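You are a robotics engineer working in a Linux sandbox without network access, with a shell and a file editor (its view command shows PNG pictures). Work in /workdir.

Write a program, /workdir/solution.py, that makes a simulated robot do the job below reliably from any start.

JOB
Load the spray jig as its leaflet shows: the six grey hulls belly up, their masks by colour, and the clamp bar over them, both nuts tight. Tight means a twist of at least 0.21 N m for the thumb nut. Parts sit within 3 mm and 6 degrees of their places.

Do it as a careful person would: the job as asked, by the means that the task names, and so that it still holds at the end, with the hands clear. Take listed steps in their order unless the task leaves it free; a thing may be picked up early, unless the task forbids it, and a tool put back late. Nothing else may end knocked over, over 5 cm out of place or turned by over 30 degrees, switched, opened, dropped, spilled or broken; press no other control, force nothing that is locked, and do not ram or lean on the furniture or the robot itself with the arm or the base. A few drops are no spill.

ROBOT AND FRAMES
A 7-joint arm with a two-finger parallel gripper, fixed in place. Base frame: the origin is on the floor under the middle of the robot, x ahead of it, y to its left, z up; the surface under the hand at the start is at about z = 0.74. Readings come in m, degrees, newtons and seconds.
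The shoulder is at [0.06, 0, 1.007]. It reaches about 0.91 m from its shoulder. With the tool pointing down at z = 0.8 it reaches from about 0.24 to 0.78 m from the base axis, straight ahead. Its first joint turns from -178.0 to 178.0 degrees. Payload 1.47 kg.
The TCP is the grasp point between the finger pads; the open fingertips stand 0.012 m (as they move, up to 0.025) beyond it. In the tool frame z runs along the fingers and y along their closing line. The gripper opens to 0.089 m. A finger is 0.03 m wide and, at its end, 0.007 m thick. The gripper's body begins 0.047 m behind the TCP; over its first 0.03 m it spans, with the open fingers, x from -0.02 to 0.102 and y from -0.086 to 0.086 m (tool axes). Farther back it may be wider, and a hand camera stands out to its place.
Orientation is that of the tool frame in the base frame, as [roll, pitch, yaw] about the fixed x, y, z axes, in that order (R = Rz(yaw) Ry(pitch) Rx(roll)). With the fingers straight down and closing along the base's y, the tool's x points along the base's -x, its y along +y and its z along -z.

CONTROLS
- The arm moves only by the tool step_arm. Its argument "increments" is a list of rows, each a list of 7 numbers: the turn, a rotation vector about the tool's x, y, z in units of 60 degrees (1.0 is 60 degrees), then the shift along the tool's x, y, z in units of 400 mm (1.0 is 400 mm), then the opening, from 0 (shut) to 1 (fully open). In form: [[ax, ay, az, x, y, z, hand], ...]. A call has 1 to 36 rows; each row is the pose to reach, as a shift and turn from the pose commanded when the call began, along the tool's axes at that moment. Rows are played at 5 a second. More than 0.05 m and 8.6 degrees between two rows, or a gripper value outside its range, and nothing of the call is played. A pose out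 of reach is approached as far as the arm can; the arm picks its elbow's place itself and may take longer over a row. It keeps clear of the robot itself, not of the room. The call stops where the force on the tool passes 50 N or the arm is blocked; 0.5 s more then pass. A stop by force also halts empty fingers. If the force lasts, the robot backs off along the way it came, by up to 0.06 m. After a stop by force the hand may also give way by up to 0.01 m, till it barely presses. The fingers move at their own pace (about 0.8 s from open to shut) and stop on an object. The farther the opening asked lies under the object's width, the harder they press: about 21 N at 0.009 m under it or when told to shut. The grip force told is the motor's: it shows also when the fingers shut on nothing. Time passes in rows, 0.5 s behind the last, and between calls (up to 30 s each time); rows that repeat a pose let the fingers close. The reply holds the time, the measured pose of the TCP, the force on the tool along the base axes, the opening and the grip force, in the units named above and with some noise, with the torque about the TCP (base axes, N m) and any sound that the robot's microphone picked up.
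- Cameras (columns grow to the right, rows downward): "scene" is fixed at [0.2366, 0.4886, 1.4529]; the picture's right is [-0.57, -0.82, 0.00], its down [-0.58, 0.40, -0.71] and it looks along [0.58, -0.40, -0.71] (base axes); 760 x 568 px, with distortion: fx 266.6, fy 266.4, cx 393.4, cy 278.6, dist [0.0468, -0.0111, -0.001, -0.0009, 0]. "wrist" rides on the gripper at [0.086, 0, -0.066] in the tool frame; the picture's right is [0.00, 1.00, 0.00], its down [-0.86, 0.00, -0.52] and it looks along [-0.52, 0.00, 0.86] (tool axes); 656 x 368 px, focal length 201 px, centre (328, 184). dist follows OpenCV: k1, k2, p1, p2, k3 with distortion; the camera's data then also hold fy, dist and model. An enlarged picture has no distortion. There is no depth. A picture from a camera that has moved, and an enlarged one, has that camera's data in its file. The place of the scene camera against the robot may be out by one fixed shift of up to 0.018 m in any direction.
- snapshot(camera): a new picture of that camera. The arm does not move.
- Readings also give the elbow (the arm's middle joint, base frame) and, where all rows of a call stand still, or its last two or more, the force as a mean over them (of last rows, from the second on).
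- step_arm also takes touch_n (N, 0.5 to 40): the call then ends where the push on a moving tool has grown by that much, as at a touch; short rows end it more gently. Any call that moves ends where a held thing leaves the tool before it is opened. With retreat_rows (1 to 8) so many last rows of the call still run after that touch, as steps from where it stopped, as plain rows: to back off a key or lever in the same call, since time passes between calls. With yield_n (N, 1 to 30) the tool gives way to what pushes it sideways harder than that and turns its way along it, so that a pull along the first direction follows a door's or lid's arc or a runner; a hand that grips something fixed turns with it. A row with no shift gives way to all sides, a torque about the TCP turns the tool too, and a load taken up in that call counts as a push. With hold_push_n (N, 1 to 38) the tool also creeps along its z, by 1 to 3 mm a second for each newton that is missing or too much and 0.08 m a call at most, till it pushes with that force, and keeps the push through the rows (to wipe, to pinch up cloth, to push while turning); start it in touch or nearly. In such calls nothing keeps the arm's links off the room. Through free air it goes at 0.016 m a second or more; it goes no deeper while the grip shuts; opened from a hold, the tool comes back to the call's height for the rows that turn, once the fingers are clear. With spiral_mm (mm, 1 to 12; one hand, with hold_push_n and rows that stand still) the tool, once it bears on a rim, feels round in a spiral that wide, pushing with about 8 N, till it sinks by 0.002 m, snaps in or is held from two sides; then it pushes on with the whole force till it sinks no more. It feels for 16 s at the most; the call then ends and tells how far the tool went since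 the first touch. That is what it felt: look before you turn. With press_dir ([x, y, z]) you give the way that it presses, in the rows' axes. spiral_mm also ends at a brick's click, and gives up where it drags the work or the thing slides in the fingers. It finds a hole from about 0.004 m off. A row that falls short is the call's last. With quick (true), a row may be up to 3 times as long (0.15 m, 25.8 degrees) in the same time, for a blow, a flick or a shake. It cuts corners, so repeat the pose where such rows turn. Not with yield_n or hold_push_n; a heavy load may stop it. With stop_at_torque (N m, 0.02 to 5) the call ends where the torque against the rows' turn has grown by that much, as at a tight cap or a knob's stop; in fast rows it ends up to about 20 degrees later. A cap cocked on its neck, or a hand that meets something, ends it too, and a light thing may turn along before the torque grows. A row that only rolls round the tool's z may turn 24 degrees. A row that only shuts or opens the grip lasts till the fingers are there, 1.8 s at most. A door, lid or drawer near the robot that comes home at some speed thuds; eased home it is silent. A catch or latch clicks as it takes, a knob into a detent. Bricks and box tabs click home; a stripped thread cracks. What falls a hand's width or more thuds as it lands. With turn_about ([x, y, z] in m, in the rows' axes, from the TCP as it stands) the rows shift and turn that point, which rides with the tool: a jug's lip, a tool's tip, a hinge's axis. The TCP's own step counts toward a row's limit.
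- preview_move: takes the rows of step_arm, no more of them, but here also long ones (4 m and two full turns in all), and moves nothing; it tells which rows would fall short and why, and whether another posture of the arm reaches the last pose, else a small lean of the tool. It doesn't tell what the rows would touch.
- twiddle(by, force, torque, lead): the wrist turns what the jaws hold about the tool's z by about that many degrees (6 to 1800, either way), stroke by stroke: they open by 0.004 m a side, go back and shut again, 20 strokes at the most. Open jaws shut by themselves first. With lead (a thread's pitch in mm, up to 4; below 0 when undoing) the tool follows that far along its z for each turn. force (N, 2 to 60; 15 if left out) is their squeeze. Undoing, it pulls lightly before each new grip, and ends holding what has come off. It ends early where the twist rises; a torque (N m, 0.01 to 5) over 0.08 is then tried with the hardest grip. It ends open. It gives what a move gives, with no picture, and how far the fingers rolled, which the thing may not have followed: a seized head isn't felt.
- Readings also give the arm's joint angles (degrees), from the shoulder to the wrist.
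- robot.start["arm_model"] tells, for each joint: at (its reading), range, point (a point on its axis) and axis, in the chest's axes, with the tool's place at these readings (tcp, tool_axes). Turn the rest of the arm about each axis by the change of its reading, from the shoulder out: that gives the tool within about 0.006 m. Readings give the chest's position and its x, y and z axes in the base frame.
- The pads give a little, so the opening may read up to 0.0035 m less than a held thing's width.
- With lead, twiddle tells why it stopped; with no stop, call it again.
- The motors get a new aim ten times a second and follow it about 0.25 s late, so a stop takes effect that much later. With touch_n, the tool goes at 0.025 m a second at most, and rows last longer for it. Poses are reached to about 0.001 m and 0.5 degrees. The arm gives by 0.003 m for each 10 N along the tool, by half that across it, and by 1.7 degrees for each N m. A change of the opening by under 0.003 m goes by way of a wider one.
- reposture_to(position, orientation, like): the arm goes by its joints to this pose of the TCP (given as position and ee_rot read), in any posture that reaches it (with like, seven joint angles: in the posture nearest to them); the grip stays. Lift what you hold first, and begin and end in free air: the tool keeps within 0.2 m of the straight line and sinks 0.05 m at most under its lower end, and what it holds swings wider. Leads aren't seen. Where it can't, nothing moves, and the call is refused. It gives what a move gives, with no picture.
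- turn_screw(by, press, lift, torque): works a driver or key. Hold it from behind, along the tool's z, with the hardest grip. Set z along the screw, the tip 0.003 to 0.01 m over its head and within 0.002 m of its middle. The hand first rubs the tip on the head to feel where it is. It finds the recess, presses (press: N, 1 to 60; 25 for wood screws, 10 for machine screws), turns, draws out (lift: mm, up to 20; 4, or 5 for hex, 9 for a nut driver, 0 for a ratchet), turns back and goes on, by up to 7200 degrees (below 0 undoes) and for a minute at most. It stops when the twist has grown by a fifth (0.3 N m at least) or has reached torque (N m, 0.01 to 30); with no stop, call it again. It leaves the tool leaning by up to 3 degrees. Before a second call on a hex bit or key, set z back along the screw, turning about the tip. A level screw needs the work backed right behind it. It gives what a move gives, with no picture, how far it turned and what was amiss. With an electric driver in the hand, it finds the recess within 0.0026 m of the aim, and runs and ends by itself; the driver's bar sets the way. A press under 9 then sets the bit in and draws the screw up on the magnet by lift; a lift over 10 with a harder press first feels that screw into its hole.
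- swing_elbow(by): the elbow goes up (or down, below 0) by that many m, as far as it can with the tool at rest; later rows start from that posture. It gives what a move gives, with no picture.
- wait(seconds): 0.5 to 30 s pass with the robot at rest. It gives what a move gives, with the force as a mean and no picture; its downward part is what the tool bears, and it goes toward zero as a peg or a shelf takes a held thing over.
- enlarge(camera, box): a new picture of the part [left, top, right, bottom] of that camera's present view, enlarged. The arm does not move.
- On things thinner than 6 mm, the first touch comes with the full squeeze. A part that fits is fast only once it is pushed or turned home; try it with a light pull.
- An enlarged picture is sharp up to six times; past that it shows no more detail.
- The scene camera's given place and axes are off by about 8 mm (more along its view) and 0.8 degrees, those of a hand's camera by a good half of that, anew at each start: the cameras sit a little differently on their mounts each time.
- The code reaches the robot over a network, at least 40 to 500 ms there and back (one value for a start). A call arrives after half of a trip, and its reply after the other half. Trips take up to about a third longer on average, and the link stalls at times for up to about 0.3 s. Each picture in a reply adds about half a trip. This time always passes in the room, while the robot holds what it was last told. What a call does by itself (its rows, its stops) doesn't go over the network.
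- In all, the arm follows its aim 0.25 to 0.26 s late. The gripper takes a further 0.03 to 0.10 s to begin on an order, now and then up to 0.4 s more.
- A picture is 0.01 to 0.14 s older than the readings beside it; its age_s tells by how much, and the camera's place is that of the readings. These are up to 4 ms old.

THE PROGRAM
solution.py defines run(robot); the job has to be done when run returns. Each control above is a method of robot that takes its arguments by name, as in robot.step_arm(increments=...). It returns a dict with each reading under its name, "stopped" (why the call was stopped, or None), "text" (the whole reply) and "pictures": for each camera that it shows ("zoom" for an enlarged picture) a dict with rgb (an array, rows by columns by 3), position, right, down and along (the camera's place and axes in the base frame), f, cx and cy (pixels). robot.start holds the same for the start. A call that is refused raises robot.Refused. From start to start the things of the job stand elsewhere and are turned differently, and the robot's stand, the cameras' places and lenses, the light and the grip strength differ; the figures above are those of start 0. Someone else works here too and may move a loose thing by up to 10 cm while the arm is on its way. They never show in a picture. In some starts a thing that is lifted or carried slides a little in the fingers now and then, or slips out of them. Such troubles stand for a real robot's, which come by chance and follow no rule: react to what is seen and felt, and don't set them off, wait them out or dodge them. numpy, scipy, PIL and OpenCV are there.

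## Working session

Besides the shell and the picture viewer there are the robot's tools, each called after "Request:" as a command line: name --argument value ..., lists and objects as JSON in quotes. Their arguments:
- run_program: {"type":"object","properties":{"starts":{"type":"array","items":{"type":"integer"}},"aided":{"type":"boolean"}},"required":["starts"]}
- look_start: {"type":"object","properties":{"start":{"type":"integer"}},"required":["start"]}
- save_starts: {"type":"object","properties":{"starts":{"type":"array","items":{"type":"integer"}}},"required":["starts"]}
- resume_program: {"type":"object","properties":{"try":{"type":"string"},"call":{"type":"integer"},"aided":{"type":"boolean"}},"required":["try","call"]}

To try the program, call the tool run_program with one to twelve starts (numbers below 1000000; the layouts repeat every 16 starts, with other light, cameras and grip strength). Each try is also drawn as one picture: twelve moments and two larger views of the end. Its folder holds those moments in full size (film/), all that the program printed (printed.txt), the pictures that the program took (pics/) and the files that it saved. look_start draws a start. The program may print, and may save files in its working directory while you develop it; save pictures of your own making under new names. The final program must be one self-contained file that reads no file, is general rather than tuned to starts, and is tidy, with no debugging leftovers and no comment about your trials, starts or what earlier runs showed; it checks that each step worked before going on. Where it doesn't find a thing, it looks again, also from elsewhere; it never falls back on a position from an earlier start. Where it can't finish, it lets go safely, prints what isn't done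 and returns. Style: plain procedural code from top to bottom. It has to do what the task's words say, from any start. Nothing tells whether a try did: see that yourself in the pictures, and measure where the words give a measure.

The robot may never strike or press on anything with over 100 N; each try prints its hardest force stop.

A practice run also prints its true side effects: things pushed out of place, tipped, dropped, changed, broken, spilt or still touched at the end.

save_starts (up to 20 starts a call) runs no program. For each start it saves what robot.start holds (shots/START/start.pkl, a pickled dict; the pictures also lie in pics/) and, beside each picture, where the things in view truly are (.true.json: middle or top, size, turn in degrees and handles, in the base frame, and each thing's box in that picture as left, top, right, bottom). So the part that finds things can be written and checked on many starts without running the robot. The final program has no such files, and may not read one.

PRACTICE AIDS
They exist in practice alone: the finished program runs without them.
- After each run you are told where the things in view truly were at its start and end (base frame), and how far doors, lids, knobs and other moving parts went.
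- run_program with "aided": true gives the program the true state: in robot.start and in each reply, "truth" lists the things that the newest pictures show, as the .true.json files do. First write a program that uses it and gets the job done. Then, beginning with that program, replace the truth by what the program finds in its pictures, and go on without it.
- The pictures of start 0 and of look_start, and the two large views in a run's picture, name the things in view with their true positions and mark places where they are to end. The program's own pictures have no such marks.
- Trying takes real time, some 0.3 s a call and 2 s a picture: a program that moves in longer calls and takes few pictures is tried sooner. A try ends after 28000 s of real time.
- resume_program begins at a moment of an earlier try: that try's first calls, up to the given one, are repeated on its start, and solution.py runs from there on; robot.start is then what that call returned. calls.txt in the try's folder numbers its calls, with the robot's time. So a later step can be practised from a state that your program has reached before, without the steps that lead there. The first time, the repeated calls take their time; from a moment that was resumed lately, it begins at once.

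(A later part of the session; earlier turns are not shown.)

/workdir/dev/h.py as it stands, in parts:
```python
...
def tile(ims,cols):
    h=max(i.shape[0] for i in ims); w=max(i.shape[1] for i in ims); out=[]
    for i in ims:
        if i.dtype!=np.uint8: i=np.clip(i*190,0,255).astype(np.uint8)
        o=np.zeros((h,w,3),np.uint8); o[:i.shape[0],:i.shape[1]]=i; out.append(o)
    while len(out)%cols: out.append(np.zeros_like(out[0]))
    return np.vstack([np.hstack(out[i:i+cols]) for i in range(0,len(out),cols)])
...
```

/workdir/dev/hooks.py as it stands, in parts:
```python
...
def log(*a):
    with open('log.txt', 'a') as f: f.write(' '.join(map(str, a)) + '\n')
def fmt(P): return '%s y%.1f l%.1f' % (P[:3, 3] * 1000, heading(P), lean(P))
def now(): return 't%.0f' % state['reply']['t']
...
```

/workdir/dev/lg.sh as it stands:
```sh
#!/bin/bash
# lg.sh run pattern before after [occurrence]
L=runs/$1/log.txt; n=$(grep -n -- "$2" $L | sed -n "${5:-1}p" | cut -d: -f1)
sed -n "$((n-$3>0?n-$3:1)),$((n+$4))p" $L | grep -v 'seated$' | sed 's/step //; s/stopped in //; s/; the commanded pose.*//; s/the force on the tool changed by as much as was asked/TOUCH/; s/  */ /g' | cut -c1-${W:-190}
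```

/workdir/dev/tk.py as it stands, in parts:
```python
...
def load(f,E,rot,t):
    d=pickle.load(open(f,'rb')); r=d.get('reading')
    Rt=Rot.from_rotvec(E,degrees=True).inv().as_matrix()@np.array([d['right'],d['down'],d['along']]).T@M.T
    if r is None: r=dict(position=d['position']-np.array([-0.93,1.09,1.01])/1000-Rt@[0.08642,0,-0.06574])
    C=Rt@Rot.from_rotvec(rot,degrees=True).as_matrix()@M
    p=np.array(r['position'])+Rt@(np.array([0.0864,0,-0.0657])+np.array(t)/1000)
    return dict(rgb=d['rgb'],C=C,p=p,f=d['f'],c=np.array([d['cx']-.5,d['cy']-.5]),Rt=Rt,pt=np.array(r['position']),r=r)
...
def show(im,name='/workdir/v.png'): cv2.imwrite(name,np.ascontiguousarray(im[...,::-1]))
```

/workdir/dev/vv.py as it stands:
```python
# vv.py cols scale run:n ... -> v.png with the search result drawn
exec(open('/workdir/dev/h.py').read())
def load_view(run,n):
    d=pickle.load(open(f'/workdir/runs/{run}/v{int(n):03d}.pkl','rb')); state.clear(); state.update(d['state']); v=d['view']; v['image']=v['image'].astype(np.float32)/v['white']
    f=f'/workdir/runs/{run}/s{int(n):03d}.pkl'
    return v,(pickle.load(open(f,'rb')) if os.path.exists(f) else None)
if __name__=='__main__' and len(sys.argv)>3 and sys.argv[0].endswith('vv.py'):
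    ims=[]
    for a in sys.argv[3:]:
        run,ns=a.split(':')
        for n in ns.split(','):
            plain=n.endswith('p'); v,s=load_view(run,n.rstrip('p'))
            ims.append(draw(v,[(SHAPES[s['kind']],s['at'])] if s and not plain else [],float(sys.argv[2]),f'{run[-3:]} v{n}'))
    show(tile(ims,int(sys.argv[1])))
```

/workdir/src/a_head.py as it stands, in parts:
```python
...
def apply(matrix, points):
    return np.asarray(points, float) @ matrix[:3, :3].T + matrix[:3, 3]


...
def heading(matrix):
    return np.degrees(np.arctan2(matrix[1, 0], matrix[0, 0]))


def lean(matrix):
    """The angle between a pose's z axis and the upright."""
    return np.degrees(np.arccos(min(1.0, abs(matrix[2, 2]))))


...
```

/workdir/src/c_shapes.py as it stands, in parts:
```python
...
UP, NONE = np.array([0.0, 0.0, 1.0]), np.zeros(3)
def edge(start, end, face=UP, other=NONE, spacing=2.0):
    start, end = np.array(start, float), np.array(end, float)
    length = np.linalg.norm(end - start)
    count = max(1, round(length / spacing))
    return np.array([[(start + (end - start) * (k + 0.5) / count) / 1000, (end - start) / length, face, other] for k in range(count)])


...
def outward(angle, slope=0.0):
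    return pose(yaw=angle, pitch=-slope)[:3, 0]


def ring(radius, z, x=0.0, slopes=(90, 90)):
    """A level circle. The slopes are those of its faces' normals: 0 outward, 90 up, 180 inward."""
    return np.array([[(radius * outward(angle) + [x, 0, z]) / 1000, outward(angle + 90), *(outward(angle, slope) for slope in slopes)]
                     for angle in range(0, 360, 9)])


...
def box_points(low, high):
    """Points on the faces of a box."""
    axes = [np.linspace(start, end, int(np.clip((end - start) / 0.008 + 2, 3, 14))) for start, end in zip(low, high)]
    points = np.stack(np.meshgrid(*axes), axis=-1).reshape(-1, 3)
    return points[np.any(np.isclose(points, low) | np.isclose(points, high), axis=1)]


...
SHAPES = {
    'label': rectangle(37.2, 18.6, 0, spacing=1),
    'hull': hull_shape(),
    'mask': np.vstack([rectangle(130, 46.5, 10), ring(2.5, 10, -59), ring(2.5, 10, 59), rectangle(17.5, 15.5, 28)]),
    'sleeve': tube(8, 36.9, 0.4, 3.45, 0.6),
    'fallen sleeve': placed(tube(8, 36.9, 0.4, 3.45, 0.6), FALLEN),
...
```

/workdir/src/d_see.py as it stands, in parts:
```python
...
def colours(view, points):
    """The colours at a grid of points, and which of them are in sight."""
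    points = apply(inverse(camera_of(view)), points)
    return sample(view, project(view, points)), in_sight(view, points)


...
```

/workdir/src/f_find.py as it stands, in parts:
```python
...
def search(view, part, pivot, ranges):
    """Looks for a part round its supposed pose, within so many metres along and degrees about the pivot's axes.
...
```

View /workdir/runs/014_start110/film.png

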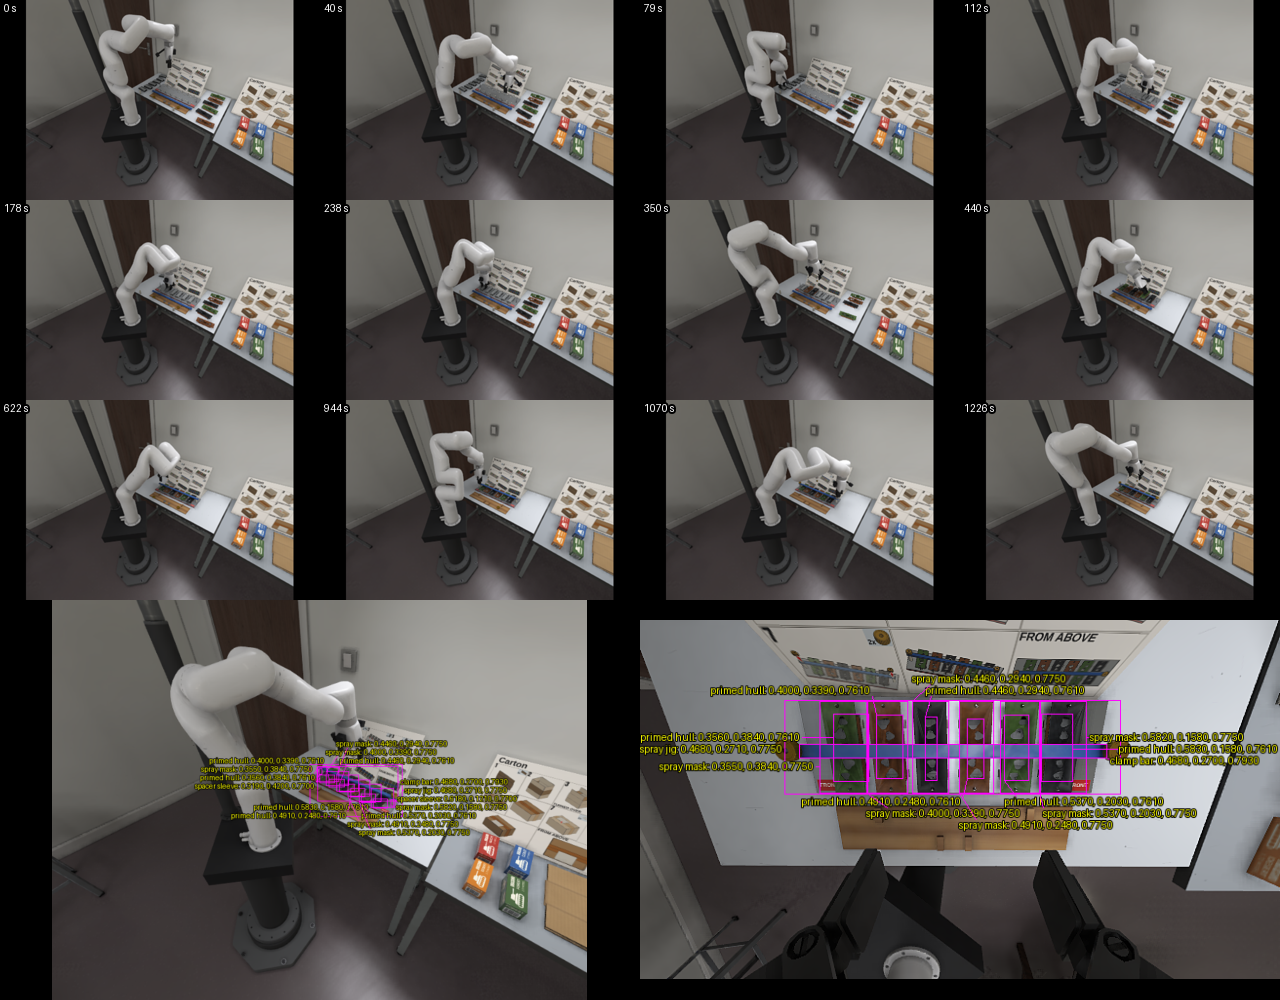

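```bash
cd /workdir; for r in 107 110 112; do echo == $r; grep -n "twid\|H [0-9-]\|TROUBLE\|> screw" -A0 runs/014_start$r/log.txt | grep -v "^--" | sed 's/q\[.*\] m[^ ]* //; s/the commanded pose.*//' | cut -c1-210 | head -42; done
```

```text
== 107
703:> screw_down t650
710:< nut_height H 6.47
719:< nut_height H 5.26
729:< nut_height H 4.66
739:< nut_height H 3.72
750:< nut_height H 3.18
760:< nut_height H 2.33
771:< nut_height H 1.82
781:< nut_height H 0.75
785:  c433 t760 twid 0 [-207.6   -2.9  828.7] hy2.4 l0.1 F[ 0.3  0.3 -0.6] Tz-0.02 w43.0/0 by force torqu lead it turns too hard, or the strokes slip, at about 0.24 N m 
791:< nut_height H 0.34
795:  c439 t820 twid 0 [-206.8   -3.   828.5] hy73.8 l0.4 F[-0.9 -0.4 -0.1] Tz0.03 w42.2/0 by force torqu lead it turns too hard, or the strokes slip, at about 0.20 N m 
801:< nut_height H 0.17
807:  c447 t856 twid 0 [-207.3   -3.5  829.7] hy116.7 l0.5 F[-0.1  0.3 -0.4] Tz-0.01 w42.5/0 by force torqu lead it turns too hard, or the strokes slip, at about 0.23 N m 
813:< nut_height H 0.48
817:  c453 t902 twid 0 [-206.8   -4.5  829.7] hy125.6 l0.1 F[ 0.5 -0.3 -0.2] Tz0.04 w42.0/0 by force torqu lead the twist at the wrist rose to the torque asked for 
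823:< nut_height H 0.71
833:TROUBLE choose no nut can be reached
877:TROUBLE choose no nut can be reached
921:TROUBLE choose no nut can be reached
965:TROUBLE choose no nut can be reached
1009:TROUBLE choose no nut can be reached
1053:TROUBLE choose no nut can be reached
1097:TROUBLE choose no nut can be reached
== 110
331:TROUBLE pick_up the fingers did not close on the mask as planned
592:TROUBLE lower a move was cut short: stopped in row 6: the held thing left the tool; 
593:TROUBLE put_in_place a move was cut short: stopped in row 6: the held thing left the tool; 
784:> screw_down t717
791:< nut_height H 5.91
802:< nut_height H 5.43
813:< nut_height H 4.22
824:< nut_height H 3.65
834:< nut_height H 2.93
844:< nut_height H 2.18
853:< nut_height H 1.65
857:  c460 t867 twid 0 [-223.5    3.6  830.3] hy-172.5 l1.2 F[ 0.7  0.2 -1.2] Tz0.03 w41.9/0 by force torqu lead  
863:< nut_height H 0.03
868:  c467 t944 twid 0 [-222.9    2.6  829.5] hy-160.2 l0.2 F[-0.7 -0.1 -0.7] Tz0.02 w41.6/0 by force torqu lead  
874:< nut_height H 0.11
878:  c473 t1015 twid 0 [-222.7    2.4  830.6] hy167.7 l0.6 F[-0.3  0.8 -0.1] Tz-0.02 w42.0/0 by force torqu lead  
884:< nut_height H 0.21
889:  c480 t1051 twid 0 [-223.3    2.3  829.3] hy133.1 l0.7 F[ 0.7 -0.4  0. ] Tz-0.04 w41.7/0 by force torqu lead the twist at the wrist rose to the torque asked for 
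895:< nut_height H 0.25
928:> screw_down t1077
935:< nut_height H 5.57
945:< nut_height H 5.00
955:< nut_height H 4.40
964:< nut_height H 3.58
973:< nut_height H 2.61
982:< nut_height H 2.36
995:< nut_height H 1.35
1000:  c551 t1183 twid 0 [201.    5.1 829.2] hy-91.5 l0.5 F[0.5 0.3 0.7] Tz-0.02 w42.0/0 by force torqu lead it turns too hard, or the strokes slip, at about 0.28 N m 
1006:< nut_height H 0.33
1010:  c557 t1219 twid 0 [201.4   4.9 828.5] hy44.1 l0.1 F[-0.6  0.3  0.7] Tz-0.01 w42.1/0 by force torqu lead the twist at the wrist rose to the torque asked for 
1016:< nut_height H 0.18
== 112
408:TROUBLE lower a move was cut short: stopped in row 10: the held thing left the tool; 
409:TROUBLE put_in_place a move was cut short: stopped in row 10: the held thing left the tool; 
804:> screw_down t773
811:< nut_height H 5.94
821:< nut_height H 5.13
832:< nut_height H 4.31
842:< nut_height H 3.78
852:< nut_height H 2.98
861:< nut_height H 2.08
872:< nut_height H 1.68
876:  c491 t895 twid 0 [-209.4    1.3  830.3] hy103.6 l0.4 F[ 0.5 -0.5  0.2] Tz0.01 w41.8/0 by force torqu lead it turns too hard, or the strokes slip, at about 0.28 N m 
882:< nut_height H 0.39
886:  c497 t931 twid 0 [-209.3    0.7  828.8] hy138.0 l0.3 F[0.7 1.2 0.6] Tz0.00 w42.1/0 by force torqu lead the twist at the wrist rose to the torque asked for 
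892:< nut_height H -0.15
950:> screw_down t989
957:< nut_height H 5.87
966:< nut_height H 5.25
976:< nut_height H 4.34
987:< nut_height H 3.54
998:< nut_height H 3.20
1008:< nut_height H 2.21
1018:< nut_height H 1.62
1023:  c584 t1121 twid 0 [214.6  -0.4 830.7] hy26.0 l0.3 F[0.  0.2 0.6] Tz0.03 w41.8/0 by force torqu lead the twist at the wrist rose to the torque asked for 
1029:< nut_height H 0.43
```

```bash
cd /workdir; W=260 dev/lg.sh 014_start110 "twid" 5 36 | grep -v "photo\|> nut_h\|search" | sed 's/chest position.*\]\];//; s/q\[.*\] m[^ ]* //'; W=200 dev/lg.sh 014_start107 "TROUBLE" 3 44 | grep -v "photo\|c[0-9]* t"; W=200 dev/lg.sh 014_start107 "^< survey" 0 20 | grep nut
```

```text
< nut_height H 1.65
 c457 t792 13 [-222.9 3. 829. ] hy-123.9 l0.4 F[-0.1 -0.6 -0.1] Tz0.02 w40.1/0 
 c458 t793 1 [-222.2 3.3 830.4] hy-124.3 l0.4 F[ 0.3 0.5 -0.4] Tz0.02 w40.1/0 touch 
 c459 t794 1 [-222.6 3.8 830.5] hy-124.2 l0.2 F[-2. 0.3 0.4] Tz0.02 w27.9/12 
 c460 t867 twid 0 [-223.5 3.6 830.3] hy-172.5 l1.2 F[ 0.7 0.2 -1.2] Tz0.03 w41.9/0 by force torqu lead 
 mean force: [-0.17, -0.04, -0.27]; fingers rolled: 769.0; strokes: 6
 c461 t868 1 [-223.5 3.6 830.2] hy-172.5 l1.2 F[-0.2 0.1 0.2] Tz0.02 w40.1/0 
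< nut_height H 0.03
 c463 t870 3 [-222.8 2.7 829.5] hy-123.3 l1.1 F[-0.3 -0.8 0. ] Tz-0.01 w40.1/0 
 c464 t870 1 [-222.2 2.9 829.3] hy-124.3 l0.1 F[0.8 0.3 0.5] Tz-0.01 w40.1/0 touch 
 c465 t871 1 [-222.9 3.8 828.7] hy-124.2 l0.0 F[ 0.8 -0.5 -0.6] Tz-0.01 w40.1/0 
 c466 t873 1 [-222.8 3.6 828.6] hy-124.2 l0.0 F[-0.7 -1.2 1.4] Tz0.00 w27.8/14 
 c467 t944 twid 0 [-222.9 2.6 829.5] hy-160.2 l0.2 F[-0.7 -0.1 -0.7] Tz0.02 w41.6/0 by force torqu lead 
 mean force: [0.04, 0.33, -0.19]; fingers rolled: 757.0; strokes: 6
 c468 t945 1 [-222.9 2.6 829.5] hy-160.2 l0.2 F[ 0.1 -0.1 -0.4] Tz0.01 w39.7/0 
< nut_height H 0.11
 c470 t946 2 [-223. 2. 829.4] hy-124.3 l0.3 F[-0.3 -0.1 0.1] Tz0.03 w39.7/0 
 c471 t947 1 [-223.3 3.7 828.9] hy-124.6 l0.3 F[ 1.7 0.4 -0.4] Tz0.01 w39.7/0 touch 
 c472 t948 1 [-222.7 3.4 828.9] hy-124.6 l0.3 F[-0.4 -0.7 -0.3] Tz-0.03 w27.8/13 
 c473 t1015 twid 0 [-222.7 2.4 830.6] hy167.7 l0.6 F[-0.3 0.8 -0.1] Tz-0.02 w42.0/0 by force torqu lead 
 mean force: [-0.37, -0.03, -0.22]; fingers rolled: 609.0; strokes: 7
 c474 t1017 1 [-222.7 2.4 830.5] hy167.7 l0.6 F[-0.7 -0.1 -0.1] Tz-0.03 w39.9/0 
< nut_height H 0.21
 c476 t1018 4 [-223.1 2.8 831. ] hy-123.6 l0.5 F[-0.6 0.4 -0.3] Tz0.00 w39.9/0 
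 c477 t1019 1 [-223. 2.6 828.8] hy-124.3 l0.1 F[-0.4 -0.2 -1.1] Tz0.01 w39.9/0 touch 
 c478 t1020 1 [-223.1 2.6 829. ] hy-124.3 l0.1 F[0. 0.2 0. ] Tz0.01 w39.9/0 
 c479 t1021 1 [-222.8 3. 829.1] hy-124.4 l0.2 F[1.3 0.6 0.4] Tz-0.02 w28.2/13 
 c480 t1051 twid 0 [-223.3 2.3 829.3] hy133.1 l0.7 F[ 0.7 -0.4 0. ] Tz-0.04 w41.7/0 by force torqu lead the twist at the wrist rose to the torque asked for 
 mean force: [-0.06, -0.09, -0.21]; fingers rolled: 191.0; strokes: 4; stopped: the twist at the wrist rose to the torque asked for
 c481 t1052 1 [-223.3 2.3 829.3] hy133.1 l0.7 F[-0.4 -0.9 0.1] Tz0.03 w40.5/0 
 search v097 nut s0.25 [ -50.2 -187. 735.7] y-0.0 l1.0 moved [ 1. -7.1 -6.4 0.6 -0.7 0. ]
< look_at nut [ -50.7 -175.8 746.6] y0.1 l23.9
> choose t909
TROUBLE choose no nut can be reached
> let_go t909
> follow_jig t915
< follow_jig jig [ 5.3 -2.8] 0.19
> survey t918
< survey board [ 32.4 -134.5 740. ] y0.3 l0.0 
 nut brass s0.34 [ -51.8 -180.9 739.4] y0.6 l20.1 
> choose t952
TROUBLE choose no nut can be reached
 nut brass s0.32 [ 73.5 -204.5 740.5] y-0.0 l0.0 
 nut brass s0.14 [ -51.2 -179.9 742.1] y0.0 l0.0 
```

```bash
cd /workdir; n=$(grep -n "TROUBLE" runs/014_start121/log.txt | head -1 | cut -d: -f1); W=170 dev/lg.sh 014_start121 "TROUBLE" 26 22 | sed 's/q\[.*\] m[^ ]* //; s/chest position.*\]\];//'; tail -n +$n runs/014_start121/log.txt | grep "sleeve" | cut -c1-150 | head -40
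```

```text
 c263 t414 14 [-248.2 -170.4 829.9] hy135.1 l0.1 F[0.4 0.8 0.1] Tz0.00 w29.9/0 
> look_at t414
 photo v058 c264 zoom 4.5
 search v058 sleeve s0.59 [-248.6 -170.2 739.2] y0.0 l0.5 moved [ 0.7 -0.4 -0.6 0.4 0.3 -0. ]
< look_at sleeve [-248.6 -170.2 739.2] y0.0 l0.5
> pick_up t414
 c265 t415 2 [-248.6 -169.7 813.9] hy135.0 l0.4 F[ 0.2 -0.2 -0.8] Tz0.01 w29.9/0 
 c266 t417 6 [-248.7 -170. 783.5] hy135.0 l0.4 F[ 0. 0.4 -0.5] Tz0.02 w29.9/0 touch 
 c267 t418 1 [-249.1 -169.7 785.3] hy135.0 l0.5 F[-0.7 0.9 0.3] Tz0.02 w29.9/0 
 c268 t418 1 [-248.4 -170.5 784.1] hy135.0 l0.4 F[0.1 0.1 0.2] Tz-0.01 w29.9/0 
 c269 t420 1 [-248.5 -170.5 784.1] hy135.0 l0.4 F[-0.6 0.1 0.6] Tz-0.03 w15.9/28 
 c270 t421 4 [-248.2 -170.7 804.4] hy135.0 l0.4 F[-0.2 -0.5 -1.4] Tz0.00 w15.9/28 
> put_in_place t421
> lower t421
 c271 t425 15 [-217. -2.2 867.2] hy120.5 l0.0 F[-0.9 0.2 -0.3] Tz0.01 w15.9/28 
 photo v059 c272 zoom 3.7
 search v059 sleeve s0.56 [-217.5 -1.7 822.9] y-14.5 l0.0 moved [-0.5 0.4 0.7 -0.1 0. -0. ]
 c273 t426 2 [-217. -2.3 857.5] hy120.5 l0.1 F[ 0.2 -0.6 0.7] Tz0.00 w15.9/28 touch 
 c274 t429 13 [-216.3 -1.9 796. ] hy120.5 l0.1 F[-0.7 -0.4 1. ] Tz0.02 w15.9/28 touch row 13: TOUCH
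< lower goal [-217. -2. 752.] y-14.7 l0.0 GAP -0.3
 c275 t430 1 [-216.4 -1.9 795.9] hy120.0 l0.1 F[-0.8 0. -0.9] Tz-0.01 w23.1/0 
 c276 t431 1 [-216.6 -2.3 807.9] hy120.0 l0.1 F[ 0. -0.5 -0.5] Tz0.01 w23.1/0 
 c277 t432 3 [-217. -2.2 841.3] hy119.9 l0.0 F[-0.4 0.1 0.8] Tz0.00 w23.1/0 
> look_at t432
 photo v060 c278 zoom 5.8
 search v060 sleeve s0.45 [-217.1 -1.9 751.7] y-14.7 l0.2 moved [-0.1 0.1 -0.3 -0.2 0.1 -0. ]
TROUBLE look_at a sleeve is not where it was thought to be
TROUBLE put_in_place a sleeve is not where it was thought to be
> let_go t432
 c279 t434 1 [-217.1 -2.3 841. ] hy120.0 l0.1 F[-0.1 -0.4 0.5] Tz0.02 w26.9/0 
 c280 t435 2 [-216.7 -3. 872.1] hy120.0 l0.0 F[ 0.5 1. -0.3] Tz-0.01 w26.9/0 
> follow_jig t435
 c281 t438 13 [ 0.8 -60.2 979.9] hy90.0 l15.1 F[ 0.9 -0.3 0.4] Tz0.00 w88.8/0 
 c282 t439 1 [ 0.7 -60.1 979.8] hy90.0 l15.1 F[ 0.1 -0.1 -0.3] Tz0.02 w88.8/0 
 photo v061 c283 zoom 6.0
 photo v062 c284 zoom 5.9
< follow_jig jig [-5. -0.9] 0.29
> survey t439
 c285 t443 18 [279.3 17.5 970.7] hy0.2 l22.0 F[ 0.1 0. -0.1] Tz-0.02 w88.8/0 
 c286 t444 1 [279.2 17.4 970.7] hy0.2 l22.0 F[-0.7 -0.1 0.9] Tz-0.03 w88.8/0 
 photo v063 c287 zoom 1.6
 c288 t456 18 [ 0.4 -129.9 969.3] hy90.1 l0.1 F[-0.4 -0.5 -0.8] Tz0.02 w88.8/0 
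 c289 t457 1 [ 0.3 -129.9 969.2] hy90.1 l0.1 F[-0.7 0.6 0.3] Tz-0.05 w88.8/0 
 photo v064 c290 zoom 1.4
 c291 t467 18 [-280.4 17.1 971.1] hy179.9 l22.2 F[ 0.4 -0.7 -0.5] Tz0.00 w88.8/0 
 c292 t468 1 [-280.4 17.1 971.2] hy179.9 l22.2 F[0.4 0.5 0.3] Tz0.01 w88.8/0 
 photo v065 c293 zoom 1.6
 c294 t480 18 [ 0.3 -60.3 980.4] hy89.8 l15.0 F[ 0.3 0. -0.8] Tz-0.01 w88.8/0 
 c295 t481 1 [ 0.2 -60.2 980.4] hy89.9 l15.0 F[-0.6 0. 0.9] Tz-0.01 w88.8/0 
TROUBLE look_at a sleeve is not where it was thought to be
TROUBLE put_in_place a sleeve is not where it was thought to be
      sleeve cream s0.25 [ 29.5   7.2 748.3] y-3.4 l86.9 
      sleeve cream s0.23 [-245.3   -1.3  786.9] y49.0 l72.5 
< choose seating_plan sleeve cream [-245.3   -1.3  786.9] y49.0 l72.5 tool [-218.7   -1.4  818.5] y179.9 l22.5 hy180 open 29
  search v067 sleeve s0.42 [-240.7    9.2  784.1] y39.3 l65.0 moved [ 7.2  8.6  3.4 -2.7 -7.1 -0. ]
TROUBLE look_at a sleeve is not where it was thought to be
      sleeve cream s0.24 [-228.9   -2.4  739.3] y1.1 l67.3 
      sleeve cream s0.22 [-14.6  -2.2 762.5] y81.2 l86.5 
< choose looking_plan sleeve cream [-228.9   -2.4  739.3] y1.1 l67.3 tool [-203.8   -3.1  772.5] y-1.5 l17.3 hy-2 open 30
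  search v074 sleeve s0.12 [-217.7   -8.1  733.3] y9.5 l66.3 moved [ 9.9 -5.5  8.2 -6.  -0.9  3.4]
TROUBLE look_at a sleeve is not where it was thought to be
      sleeve cream s0.30 [ 29.3   9.4 746.4] y104.5 l87.3 
      sleeve cream s0.21 [-15.7  -1.1 747.4] y94.4 l88.8 
< choose looking_plan sleeve cream [ 29.3   9.4 746.4] y104.5 l87.3 tool [ 15.4  11.9 766.8] y-60.7 l50.8 hy-86 open 30
  search v081 sleeve s0.12 [ 35.1  -0.8 751.2] y114.3 l86.6 moved [ -5.4  -4.7 -10.4 -12.8  -0.6   0.6]
TROUBLE look_at a sleeve is not where it was thought to be
      sleeve cream s0.18 [205.1 197.  791.2] y5.2 l78.9 
      sleeve cream s0.18 [-201.4  126.   799. ] y-3.6 l74.5 
TROUBLE choose no sleeve can be reached
      sleeve cream s0.21 [ 74.1  -2.6 789.6] y-35.4 l70.3 
      sleeve cream s0.19 [-195.9   51.9  786.4] y27.0 l73.3 
< choose seating_plan sleeve cream [-195.9   51.9  786.4] y27.0 l73.3 tool [-198.    60.5  806.4] y135.4 l35.4 hy144 open 29
  search v094 sleeve s0.24 [-193.1   57.2  791.2] y44.2 l76.2 moved [ -1.8  -7.4  -1.1 -10.1  -7.9  -3. ]
< look_at sleeve [-193.    67.6  792.1] y148.2 l85.5
TROUBLE pick_up the fingers did not close on the sleeve as planned
      sleeve cream s0.21 [ 123.5 -134.6  798.2] y-93.5 l77.8 
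      sleeve cream s0.18 [-186.9  143.   758.2] y38.0 l76.1 
< choose seating_plan sleeve cream [ 123.5 -134.6  798.2] y-93.5 l77.8 tool [ 130.  -131.5  817.9] y-107.0 l49.1 hy268 open 29
  search v101 sleeve s0.22 [ 134.1 -144.9  801.7] y-89.5 l74.3 moved [ -1.4 -10.3 -11.   -2.    3.5  -0.7]
TROUBLE look_at a sleeve is not where it was thought to be
      sleeve cream s0.21 [ 123.5 -134.6  798.2] y-93.5 l77.8 
      sleeve cream s0.18 [-186.9  143.   758.2] y38.0 l76.1 
```

```bash
cd /workdir; cat > dev/t9.py <<'EOF'
exec(open('/workdir/dev/vv.py').read().split("if __name__")[0])
ims=[]
for run,n in [('014_start121',60),('014_start121',65),('014_start121',66),('012_start107',81)]:
    v,_=load_view(run,n); im=v['image']
    g=cv2.GaussianBlur(im,(0,0),1)
    y=np.log((g[...,0]+g[...,1])/2+.02)-np.log(g[...,2]+.02); r=np.log(g[...,0]+.02)-np.log(g[...,1]+.02)
    m=cv2.applyColorMap(np.uint8(np.clip(y/0.4*255,0,255)),cv2.COLORMAP_JET)[...,::-1]
    ims+=[im,m]
show(tile(ims,2))
EOF
python dev/t9.py
```

```text
(no output)
```

View /workdir/v.png

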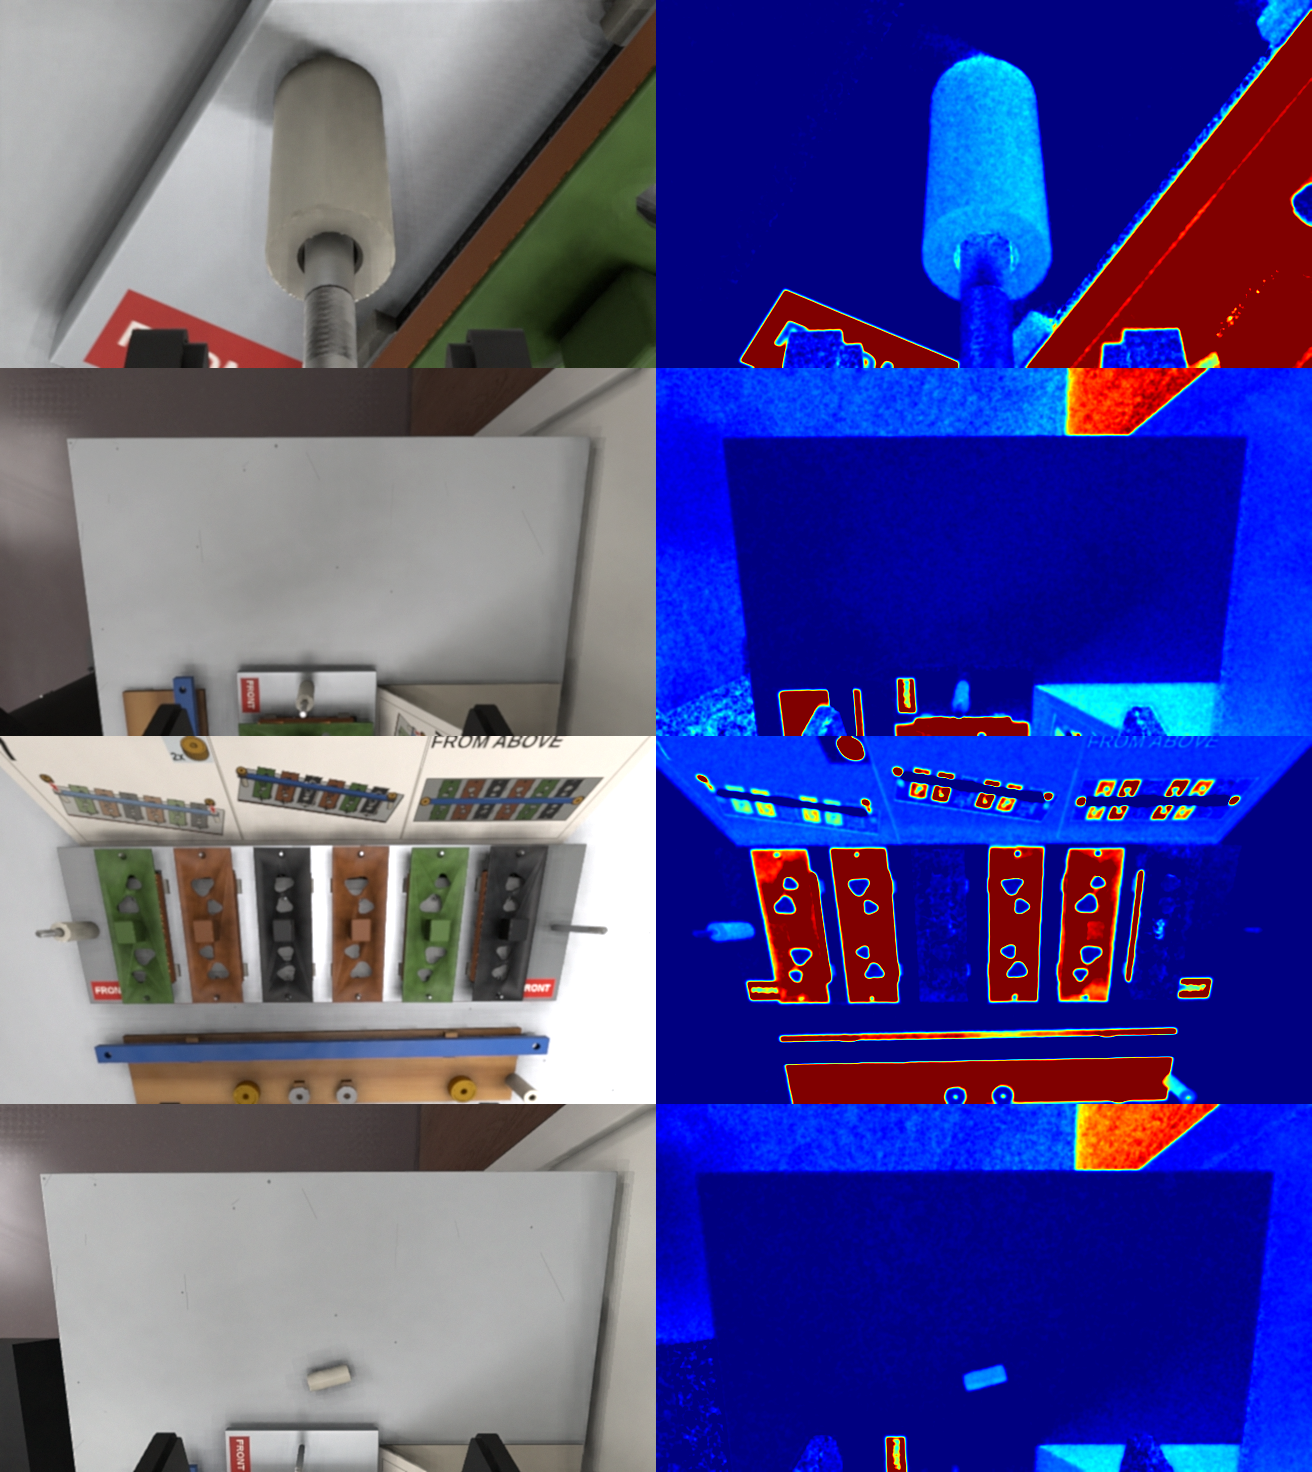

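```bash
cd /workdir; cat > dev/t10.py <<'EOF'
exec(open('/workdir/dev/vv.py').read().split("if __name__")[0])
def fmt(P): return '%s y%.1f l%.1f' % (np.round(P[:3, 3] * 1000,1), heading(P), lean(P))
OLD=SHAPES['sleeve']
def sleeve_shape():
    edges=[ring(7.85, z, slopes=(side*slope, side*(slope+10))) for z,side in ((0.15,-1),(36.75,1)) for slope in range(0,90,10)]
    edges+=[ring(3.45, z, slopes=(135*side,135*side)) for z,side in ((0.6,-1),(36.3,1))]
    return np.vstack(edges+[edge(8*outward(a)+UP, 8*outward(a)+36*UP, outward(a-5), outward(a+5), 1.5) for a in range(0,360,10)])
NEW=sleeve_shape()
def yellow(view,at):
    pts=box_points((-.0045,-.0045,.003),(.0045,.0045,.034))
    v={**view,'image':cv2.GaussianBlur(view['image'],(0,0),1)}
    c,seen=colours(v,apply(at,pts)[None]); c=c[seen]
    return np.percentile(np.log(c[:,0]/c[:,2]),(10,50,90)),np.percentile(np.log(c[:,1]/c[:,2]),(10,50,90)),np.percentile(c[:,1],(10,90))
for run in sorted(glob.glob('/workdir/runs/01[234]_*')):
    run=os.path.basename(run)
    for f in sorted(glob.glob(f'/workdir/runs/{run}/s*.pkl')):
        s=pickle.load(open(f,'rb'))
        if s['kind']!='sleeve': continue
        n=int(f[-7:-4]); v,_=load_view(run,n); part={'kind':'sleeve','pose':s['prior']}
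        SHAPES['sleeve']=OLD; a,sa=search(v,part,s['pivot'],s['ranges'])
        SHAPES['sleeve']=NEW; b,sb=search(v,part,s['pivot'],s['ranges'])
        print(run[:3],run[-3:],n,'%.2f %.2f'%(sa,sb),'d',np.round(((b-a)[:3,3])*1000,1),'l %.0f %.0f'%(lean(a),lean(b)),*yellow(v,b))
EOF
python dev/t10.py 2>&1 | awk '{$1=$1};1' | head -90
```

```text
012 100 55 0.68 0.75 d [-0. -0. -0.1] l 0 0 [0.12 0.22 0.26] [0.09 0.14 0.16] [0.51 0.87]
012 100 56 0.63 0.59 d [-0.1 -0.3 -0.6] l 0 1 [0.12 0.13 0.15] [0.09 0.1 0.11] [0.36 0.89]
012 100 57 0.56 0.55 d [0. 0.3 0.5] l 0 0 [0.12 0.13 0.14] [0.09 0.1 0.11] [0.6 0.91]
012 100 58 0.68 0.74 d [ 0. -0. -0.3] l 0 0 [0.1 0.11 0.13] [0.08 0.09 0.1 ] [0.55 0.87]
012 100 59 0.64 0.61 d [ 0.1 -0.2 -0.4] l 0 0 [0.12 0.14 0.15] [0.09 0.1 0.12] [0.21 0.69]
012 100 60 0.58 0.65 d [-0. 0.1 0.1] l 0 0 [0.11 0.13 0.15] [0.08 0.1 0.11] [0.55 0.78]
012 107 73 0.58 0.66 d [ 0. -0.2 0.2] l 90 90 [0.11 0.12 0.13] [0.07 0.08 0.09] [0.96 1.24]
012 107 74 0.79 0.71 d [ 0. -0.1 -1.7] l 1 0 [0.07 0.1 0.16] [0.05 0.07 0.12] [0.33 1.39]
012 107 75 0.48 0.53 d [ 0. -0.1 0.2] l 0 0 [0.03 0.09 0.11] [0.02 0.06 0.07] [0.47 1.1 ]
012 107 76 0.54 0.59 d [-0. 0. -0.1] l 0 0 [0.11 0.12 0.14] [0.08 0.09 0.1 ] [0.47 0.75]
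012 107 82 0.53 0.49 d [-0.1 -0.4 0.9] l 88 87 [0.13 0.13 0.14] [0.09 0.09 0.1 ] [0.68 0.84]
012 107 88 0.54 0.47 d [-0.1 -0.3 0.6] l 88 87 [0.12 0.13 0.14] [0.08 0.09 0.09] [0.79 1. ]
012 107 94 0.54 0.48 d [-0. -0.1 0.2] l 89 89 [0.12 0.13 0.15] [0.08 0.09 0.1 ] [0.73 0.95]
012 107 95 0.53 0.50 d [ 0.6 -0.8 0.1] l 3 4 [0.09 0.12 0.15] [0.08 0.1 0.11] [0.19 0.57]
012 107 96 0.59 0.54 d [ 0.1 -0.1 0.1] l 0 2 [0.12 0.14 0.16] [0.09 0.1 0.12] [0.53 0.73]
012 110 67 0.73 0.79 d [0. 0.1 0. ] l 0 0 [0.13 0.17 0.22] [0.08 0.1 0.13] [0.64 1.07]
012 110 68 0.72 0.74 d [ 0. -0. -0.] l 0 0 [0.15 0.17 0.19] [0.1 0.11 0.13] [0.22 0.74]
012 110 69 0.61 0.66 d [0. 0.1 0.1] l 0 0 [0.13 0.16 0.17] [0.09 0.11 0.12] [0.45 0.62]
012 110 70 0.72 0.79 d [-0.1 0.2 0.4] l 0 0 [0.12 0.14 0.15] [0.08 0.09 0.1 ] [0.47 0.72]
012 110 71 0.71 0.69 d [ 0. -0. -0.1] l 0 1 [0.14 0.15 0.2 ] [0.1 0.1 0.14] [0.16 0.86]
012 110 72 0.55 0.51 d [0.6 1.2 2.4] l 0 1 [0.13 0.14 0.15] [0.08 0.1 0.1 ] [0.49 0.87]
013 100 17 0.71 0.78 d [-0. 0. -0.1] l 0 0 [0.13 0.24 0.27] [0.1 0.14 0.16] [0.55 0.86]
013 100 18 0.64 0.64 d [-0.1 -0.3 -0.6] l 1 1 [0.12 0.14 0.15] [0.09 0.1 0.11] [0.42 1. ]
013 100 19 0.55 0.57 d [0.1 0.3 0.5] l 0 0 [0.12 0.13 0.15] [0.09 0.1 0.11] [0.6 0.85]
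013 100 20 0.70 0.77 d [ 0. 0. -0.1] l 0 0 [0.11 0.11 0.13] [0.09 0.09 0.1 ] [0.48 0.88]
013 100 21 0.66 0.65 d [ 0.1 -0.5 -0.7] l 0 1 [0.13 0.15 0.17] [0.09 0.11 0.12] [0.19 0.77]
013 100 22 0.57 0.65 d [ 0. 0. -0.1] l 0 0 [0.12 0.14 0.16] [0.08 0.1 0.12] [0.56 0.77]
013 101 18 0.67 0.75 d [-0. 0. -0.] l 0 0 [0.1 0.13 0.17] [0.05 0.08 0.1 ] [0.35 0.76]
013 101 19 0.63 0.60 d [ 0.1 -0.2 -0.3] l 0 1 [0.12 0.14 0.16] [0.09 0.1 0.11] [0.26 0.76]
013 101 20 0.53 0.59 d [-0. 0. -0.] l 0 0 [0.11 0.13 0.15] [0.08 0.1 0.11] [0.54 0.71]
013 101 21 0.60 0.62 d [ 0. 0. -0.3] l 0 1 [0.12 0.14 0.17] [0.08 0.1 0.11] [0.46 0.81]
013 101 22 0.59 0.56 d [-0.1 -0.1 -0.5] l 0 1 [0.12 0.14 0.14] [0.09 0.1 0.11] [0.26 0.94]
013 101 23 0.55 0.59 d [0.1 0.2 0.4] l 0 0 [0.11 0.13 0.14] [0.08 0.09 0.1 ] [0.56 0.86]
013 103 17 0.61 0.67 d [ 0.1 -0.1 -0.2] l 0 0 [0.11 0.12 0.15] [0.08 0.09 0.11] [0.48 0.76]
013 103 18 0.65 0.66 d [ 0.1 -0.4 -0.7] l 0 1 [0.14 0.16 0.18] [0.1 0.11 0.13] [0.21 0.72]
013 103 19 0.66 0.67 d [ 0. -0.1 -0.3] l 2 1 [0.14 0.16 0.17] [0.1 0.11 0.12] [0.21 0.76]
013 103 20 0.59 0.67 d [-0. 0. -0.1] l 0 0 [0.11 0.14 0.16] [0.07 0.1 0.11] [0.5 0.7]
013 103 21 0.59 0.63 d [0.1 0.1 0.1] l 0 0 [0.09 0.1 0.13] [0.06 0.07 0.08] [0.88 1.25]
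013 103 22 0.61 0.63 d [-0.1 -0.2 -0.4] l 0 1 [0.13 0.15 0.17] [0.09 0.1 0.12] [0.21 0.99]
013 103 23 0.60 0.65 d [-0.2 -0.2 -0.5] l 2 2 [0.12 0.14 0.16] [0.08 0.1 0.11] [0.25 1.06]
013 103 24 0.62 0.68 d [0.1 0.2 0.4] l 0 0 [0.1 0.14 0.15] [0.07 0.09 0.11] [0.67 1.07]
013 106 17 0.58 0.63 d [0. 0.1 0. ] l 0 0 [0.1 0.11 0.12] [0.07 0.07 0.08] [0.88 1.28]
013 106 18 0.60 0.60 d [ 0.2 -0.2 -0.6] l 1 1 [0.11 0.14 0.17] [0.08 0.1 0.13] [0.17 0.72]
013 106 19 0.57 0.64 d [-0. 0. -0.] l 0 0 [0.11 0.13 0.15] [0.08 0.09 0.1 ] [0.48 0.75]
013 106 20 0.55 0.57 d [ 0. 0. -0.2] l 0 0 [0.1 0.11 0.13] [0.07 0.08 0.09] [0.52 0.86]
013 106 21 0.58 0.54 d [-0. -0.2 -0.5] l 0 1 [0.12 0.14 0.16] [0.08 0.1 0.11] [0.32 1.04]
013 106 22 0.49 0.51 d [ 0. -0. -0.1] l 0 0 [0.11 0.13 0.15] [0.08 0.1 0.11] [0.62 0.92]
014 107 57 0.53 0.59 d [-0. 0.1 -0.1] l 0 0 [0.1 0.11 0.13] [0.08 0.09 0.1 ] [0.55 0.86]
014 107 58 0.59 0.60 d [ 0.1 -0.3 -0.7] l 0 1 [0.11 0.14 0.15] [0.09 0.1 0.11] [0.22 0.83]
014 107 59 0.53 0.62 d [-0. 0.1 0.1] l 0 0 [0.12 0.13 0.15] [0.09 0.1 0.11] [0.5 0.7]
014 107 60 0.58 0.68 d [ 0. -0.4 0.3] l 90 90 [0.11 0.11 0.12] [0.07 0.08 0.09] [1.04 1.37]
014 107 61 0.79 0.71 d [ 0.1 -0.1 0.2] l 0 0 [0.06 0.09 0.12] [0.05 0.06 0.1 ] [0.38 1.63]
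014 107 62 0.51 0.59 d [ 0. -0.1 1. ] l 0 0 [0.08 0.09 0.1 ] [0.04 0.06 0.07] [0.84 1.19]
014 110 62 0.74 0.80 d [-0.1 0.1 0.2] l 0 0 [0.13 0.14 0.16] [0.09 0.1 0.11] [0.52 0.82]
014 110 63 0.67 0.65 d [ 0.1 -0.2 -0.4] l 0 0 [0.15 0.17 0.21] [0.1 0.12 0.19] [0.19 0.76]
014 110 64 0.61 0.68 d [-0. 0.1 0. ] l 0 0 [0.14 0.17 0.18] [0.1 0.12 0.13] [0.39 0.61]
014 110 65 0.76 0.81 d [0.1 0.2 0.3] l 0 0 [0.13 0.17 0.23] [0.09 0.11 0.14] [0.68 1.14]
014 110 66 0.71 0.69 d [-0.1 -0.2 -0.5] l 1 2 [0.14 0.16 0.23] [0.1 0.11 0.17] [0.16 0.86]
014 110 67 0.56 0.55 d [0.1 0.4 0.7] l 0 1 [0.14 0.15 0.16] [0.1 0.11 0.11] [0.49 0.89]
014 112 65 0.61 0.61 d [ 0. 0. -0.] l 0 0 [0.12 0.14 0.16] [0.08 0.09 0.1 ] [0.65 1. ]
014 112 66 0.68 0.66 d [-0.2 -0.4 -0.7] l 0 1 [0.12 0.15 0.18] [0.1 0.1 0.14] [0.17 0.77]
014 112 67 0.58 0.59 d [-0.1 -0.1 -0.3] l 0 0 [0.13 0.14 0.15] [0.08 0.1 0.11] [0.51 0.79]
014 112 68 0.65 0.72 d [-0. 0. -0.2] l 0 1 [0.11 0.12 0.15] [0.08 0.09 0.1 ] [0.42 0.65]
014 112 69 0.66 0.64 d [ 0.2 -0.3 -0.7] l 0 1 [0.13 0.15 0.17] [0.09 0.11 0.16] [0.14 0.61]
014 112 70 0.56 0.62 d [-0. 0.1 0.1] l 0 0 [0.11 0.14 0.16] [0.08 0.1 0.12] [0.3 0.49]
014 121 58 0.59 0.65 d [ 0.1 -0. -0.3] l 0 1 [0.11 0.11 0.15] [0.08 0.09 0.11] [0.55 0.9 ]
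014 121 59 0.56 0.53 d [ 0.3 -0.5 -0.8] l 0 1 [0.12 0.14 0.22] [0.09 0.1 0.18] [0.16 0.75]
014 121 60 0.45 0.53 d [-0. -0. -0.2] l 0 0 [0.11 0.13 0.15] [0.08 0.1 0.11] [0.51 0.7 ]
014 121 67 0.42 0.43 d [-0.3 0.7 0.9] l 65 67 [-0.02 -0.01 0.01] [-0.01 -0.01 0.01] [0.38 1.13]
014 121 74 0.12 0.22 d [-10.3 0.2 0.1] l 66 68 [0.32 0.36 0.37] [0.58 0.61 0.63] [0.39 0.49]
014 121 81 0.12 0.14 d [-16.3 0.3 -7.9] l 87 86 [0.01 0.61 0.96] [0. 0.26 0.49] [0.34 0.53]
014 121 94 0.24 0.18 d [ 0.1 -0.5 1.3] l 76 77 [-0.01 0. 0.01] [-0.01 -0. 0.01] [0.48 0.73]
014 121 101 0.22 0.30 d [-14. -1.5 -8.3] l 74 74 [0.01 0.02 0.12] [0. 0.02 0.07] [0.38 0.85]
```

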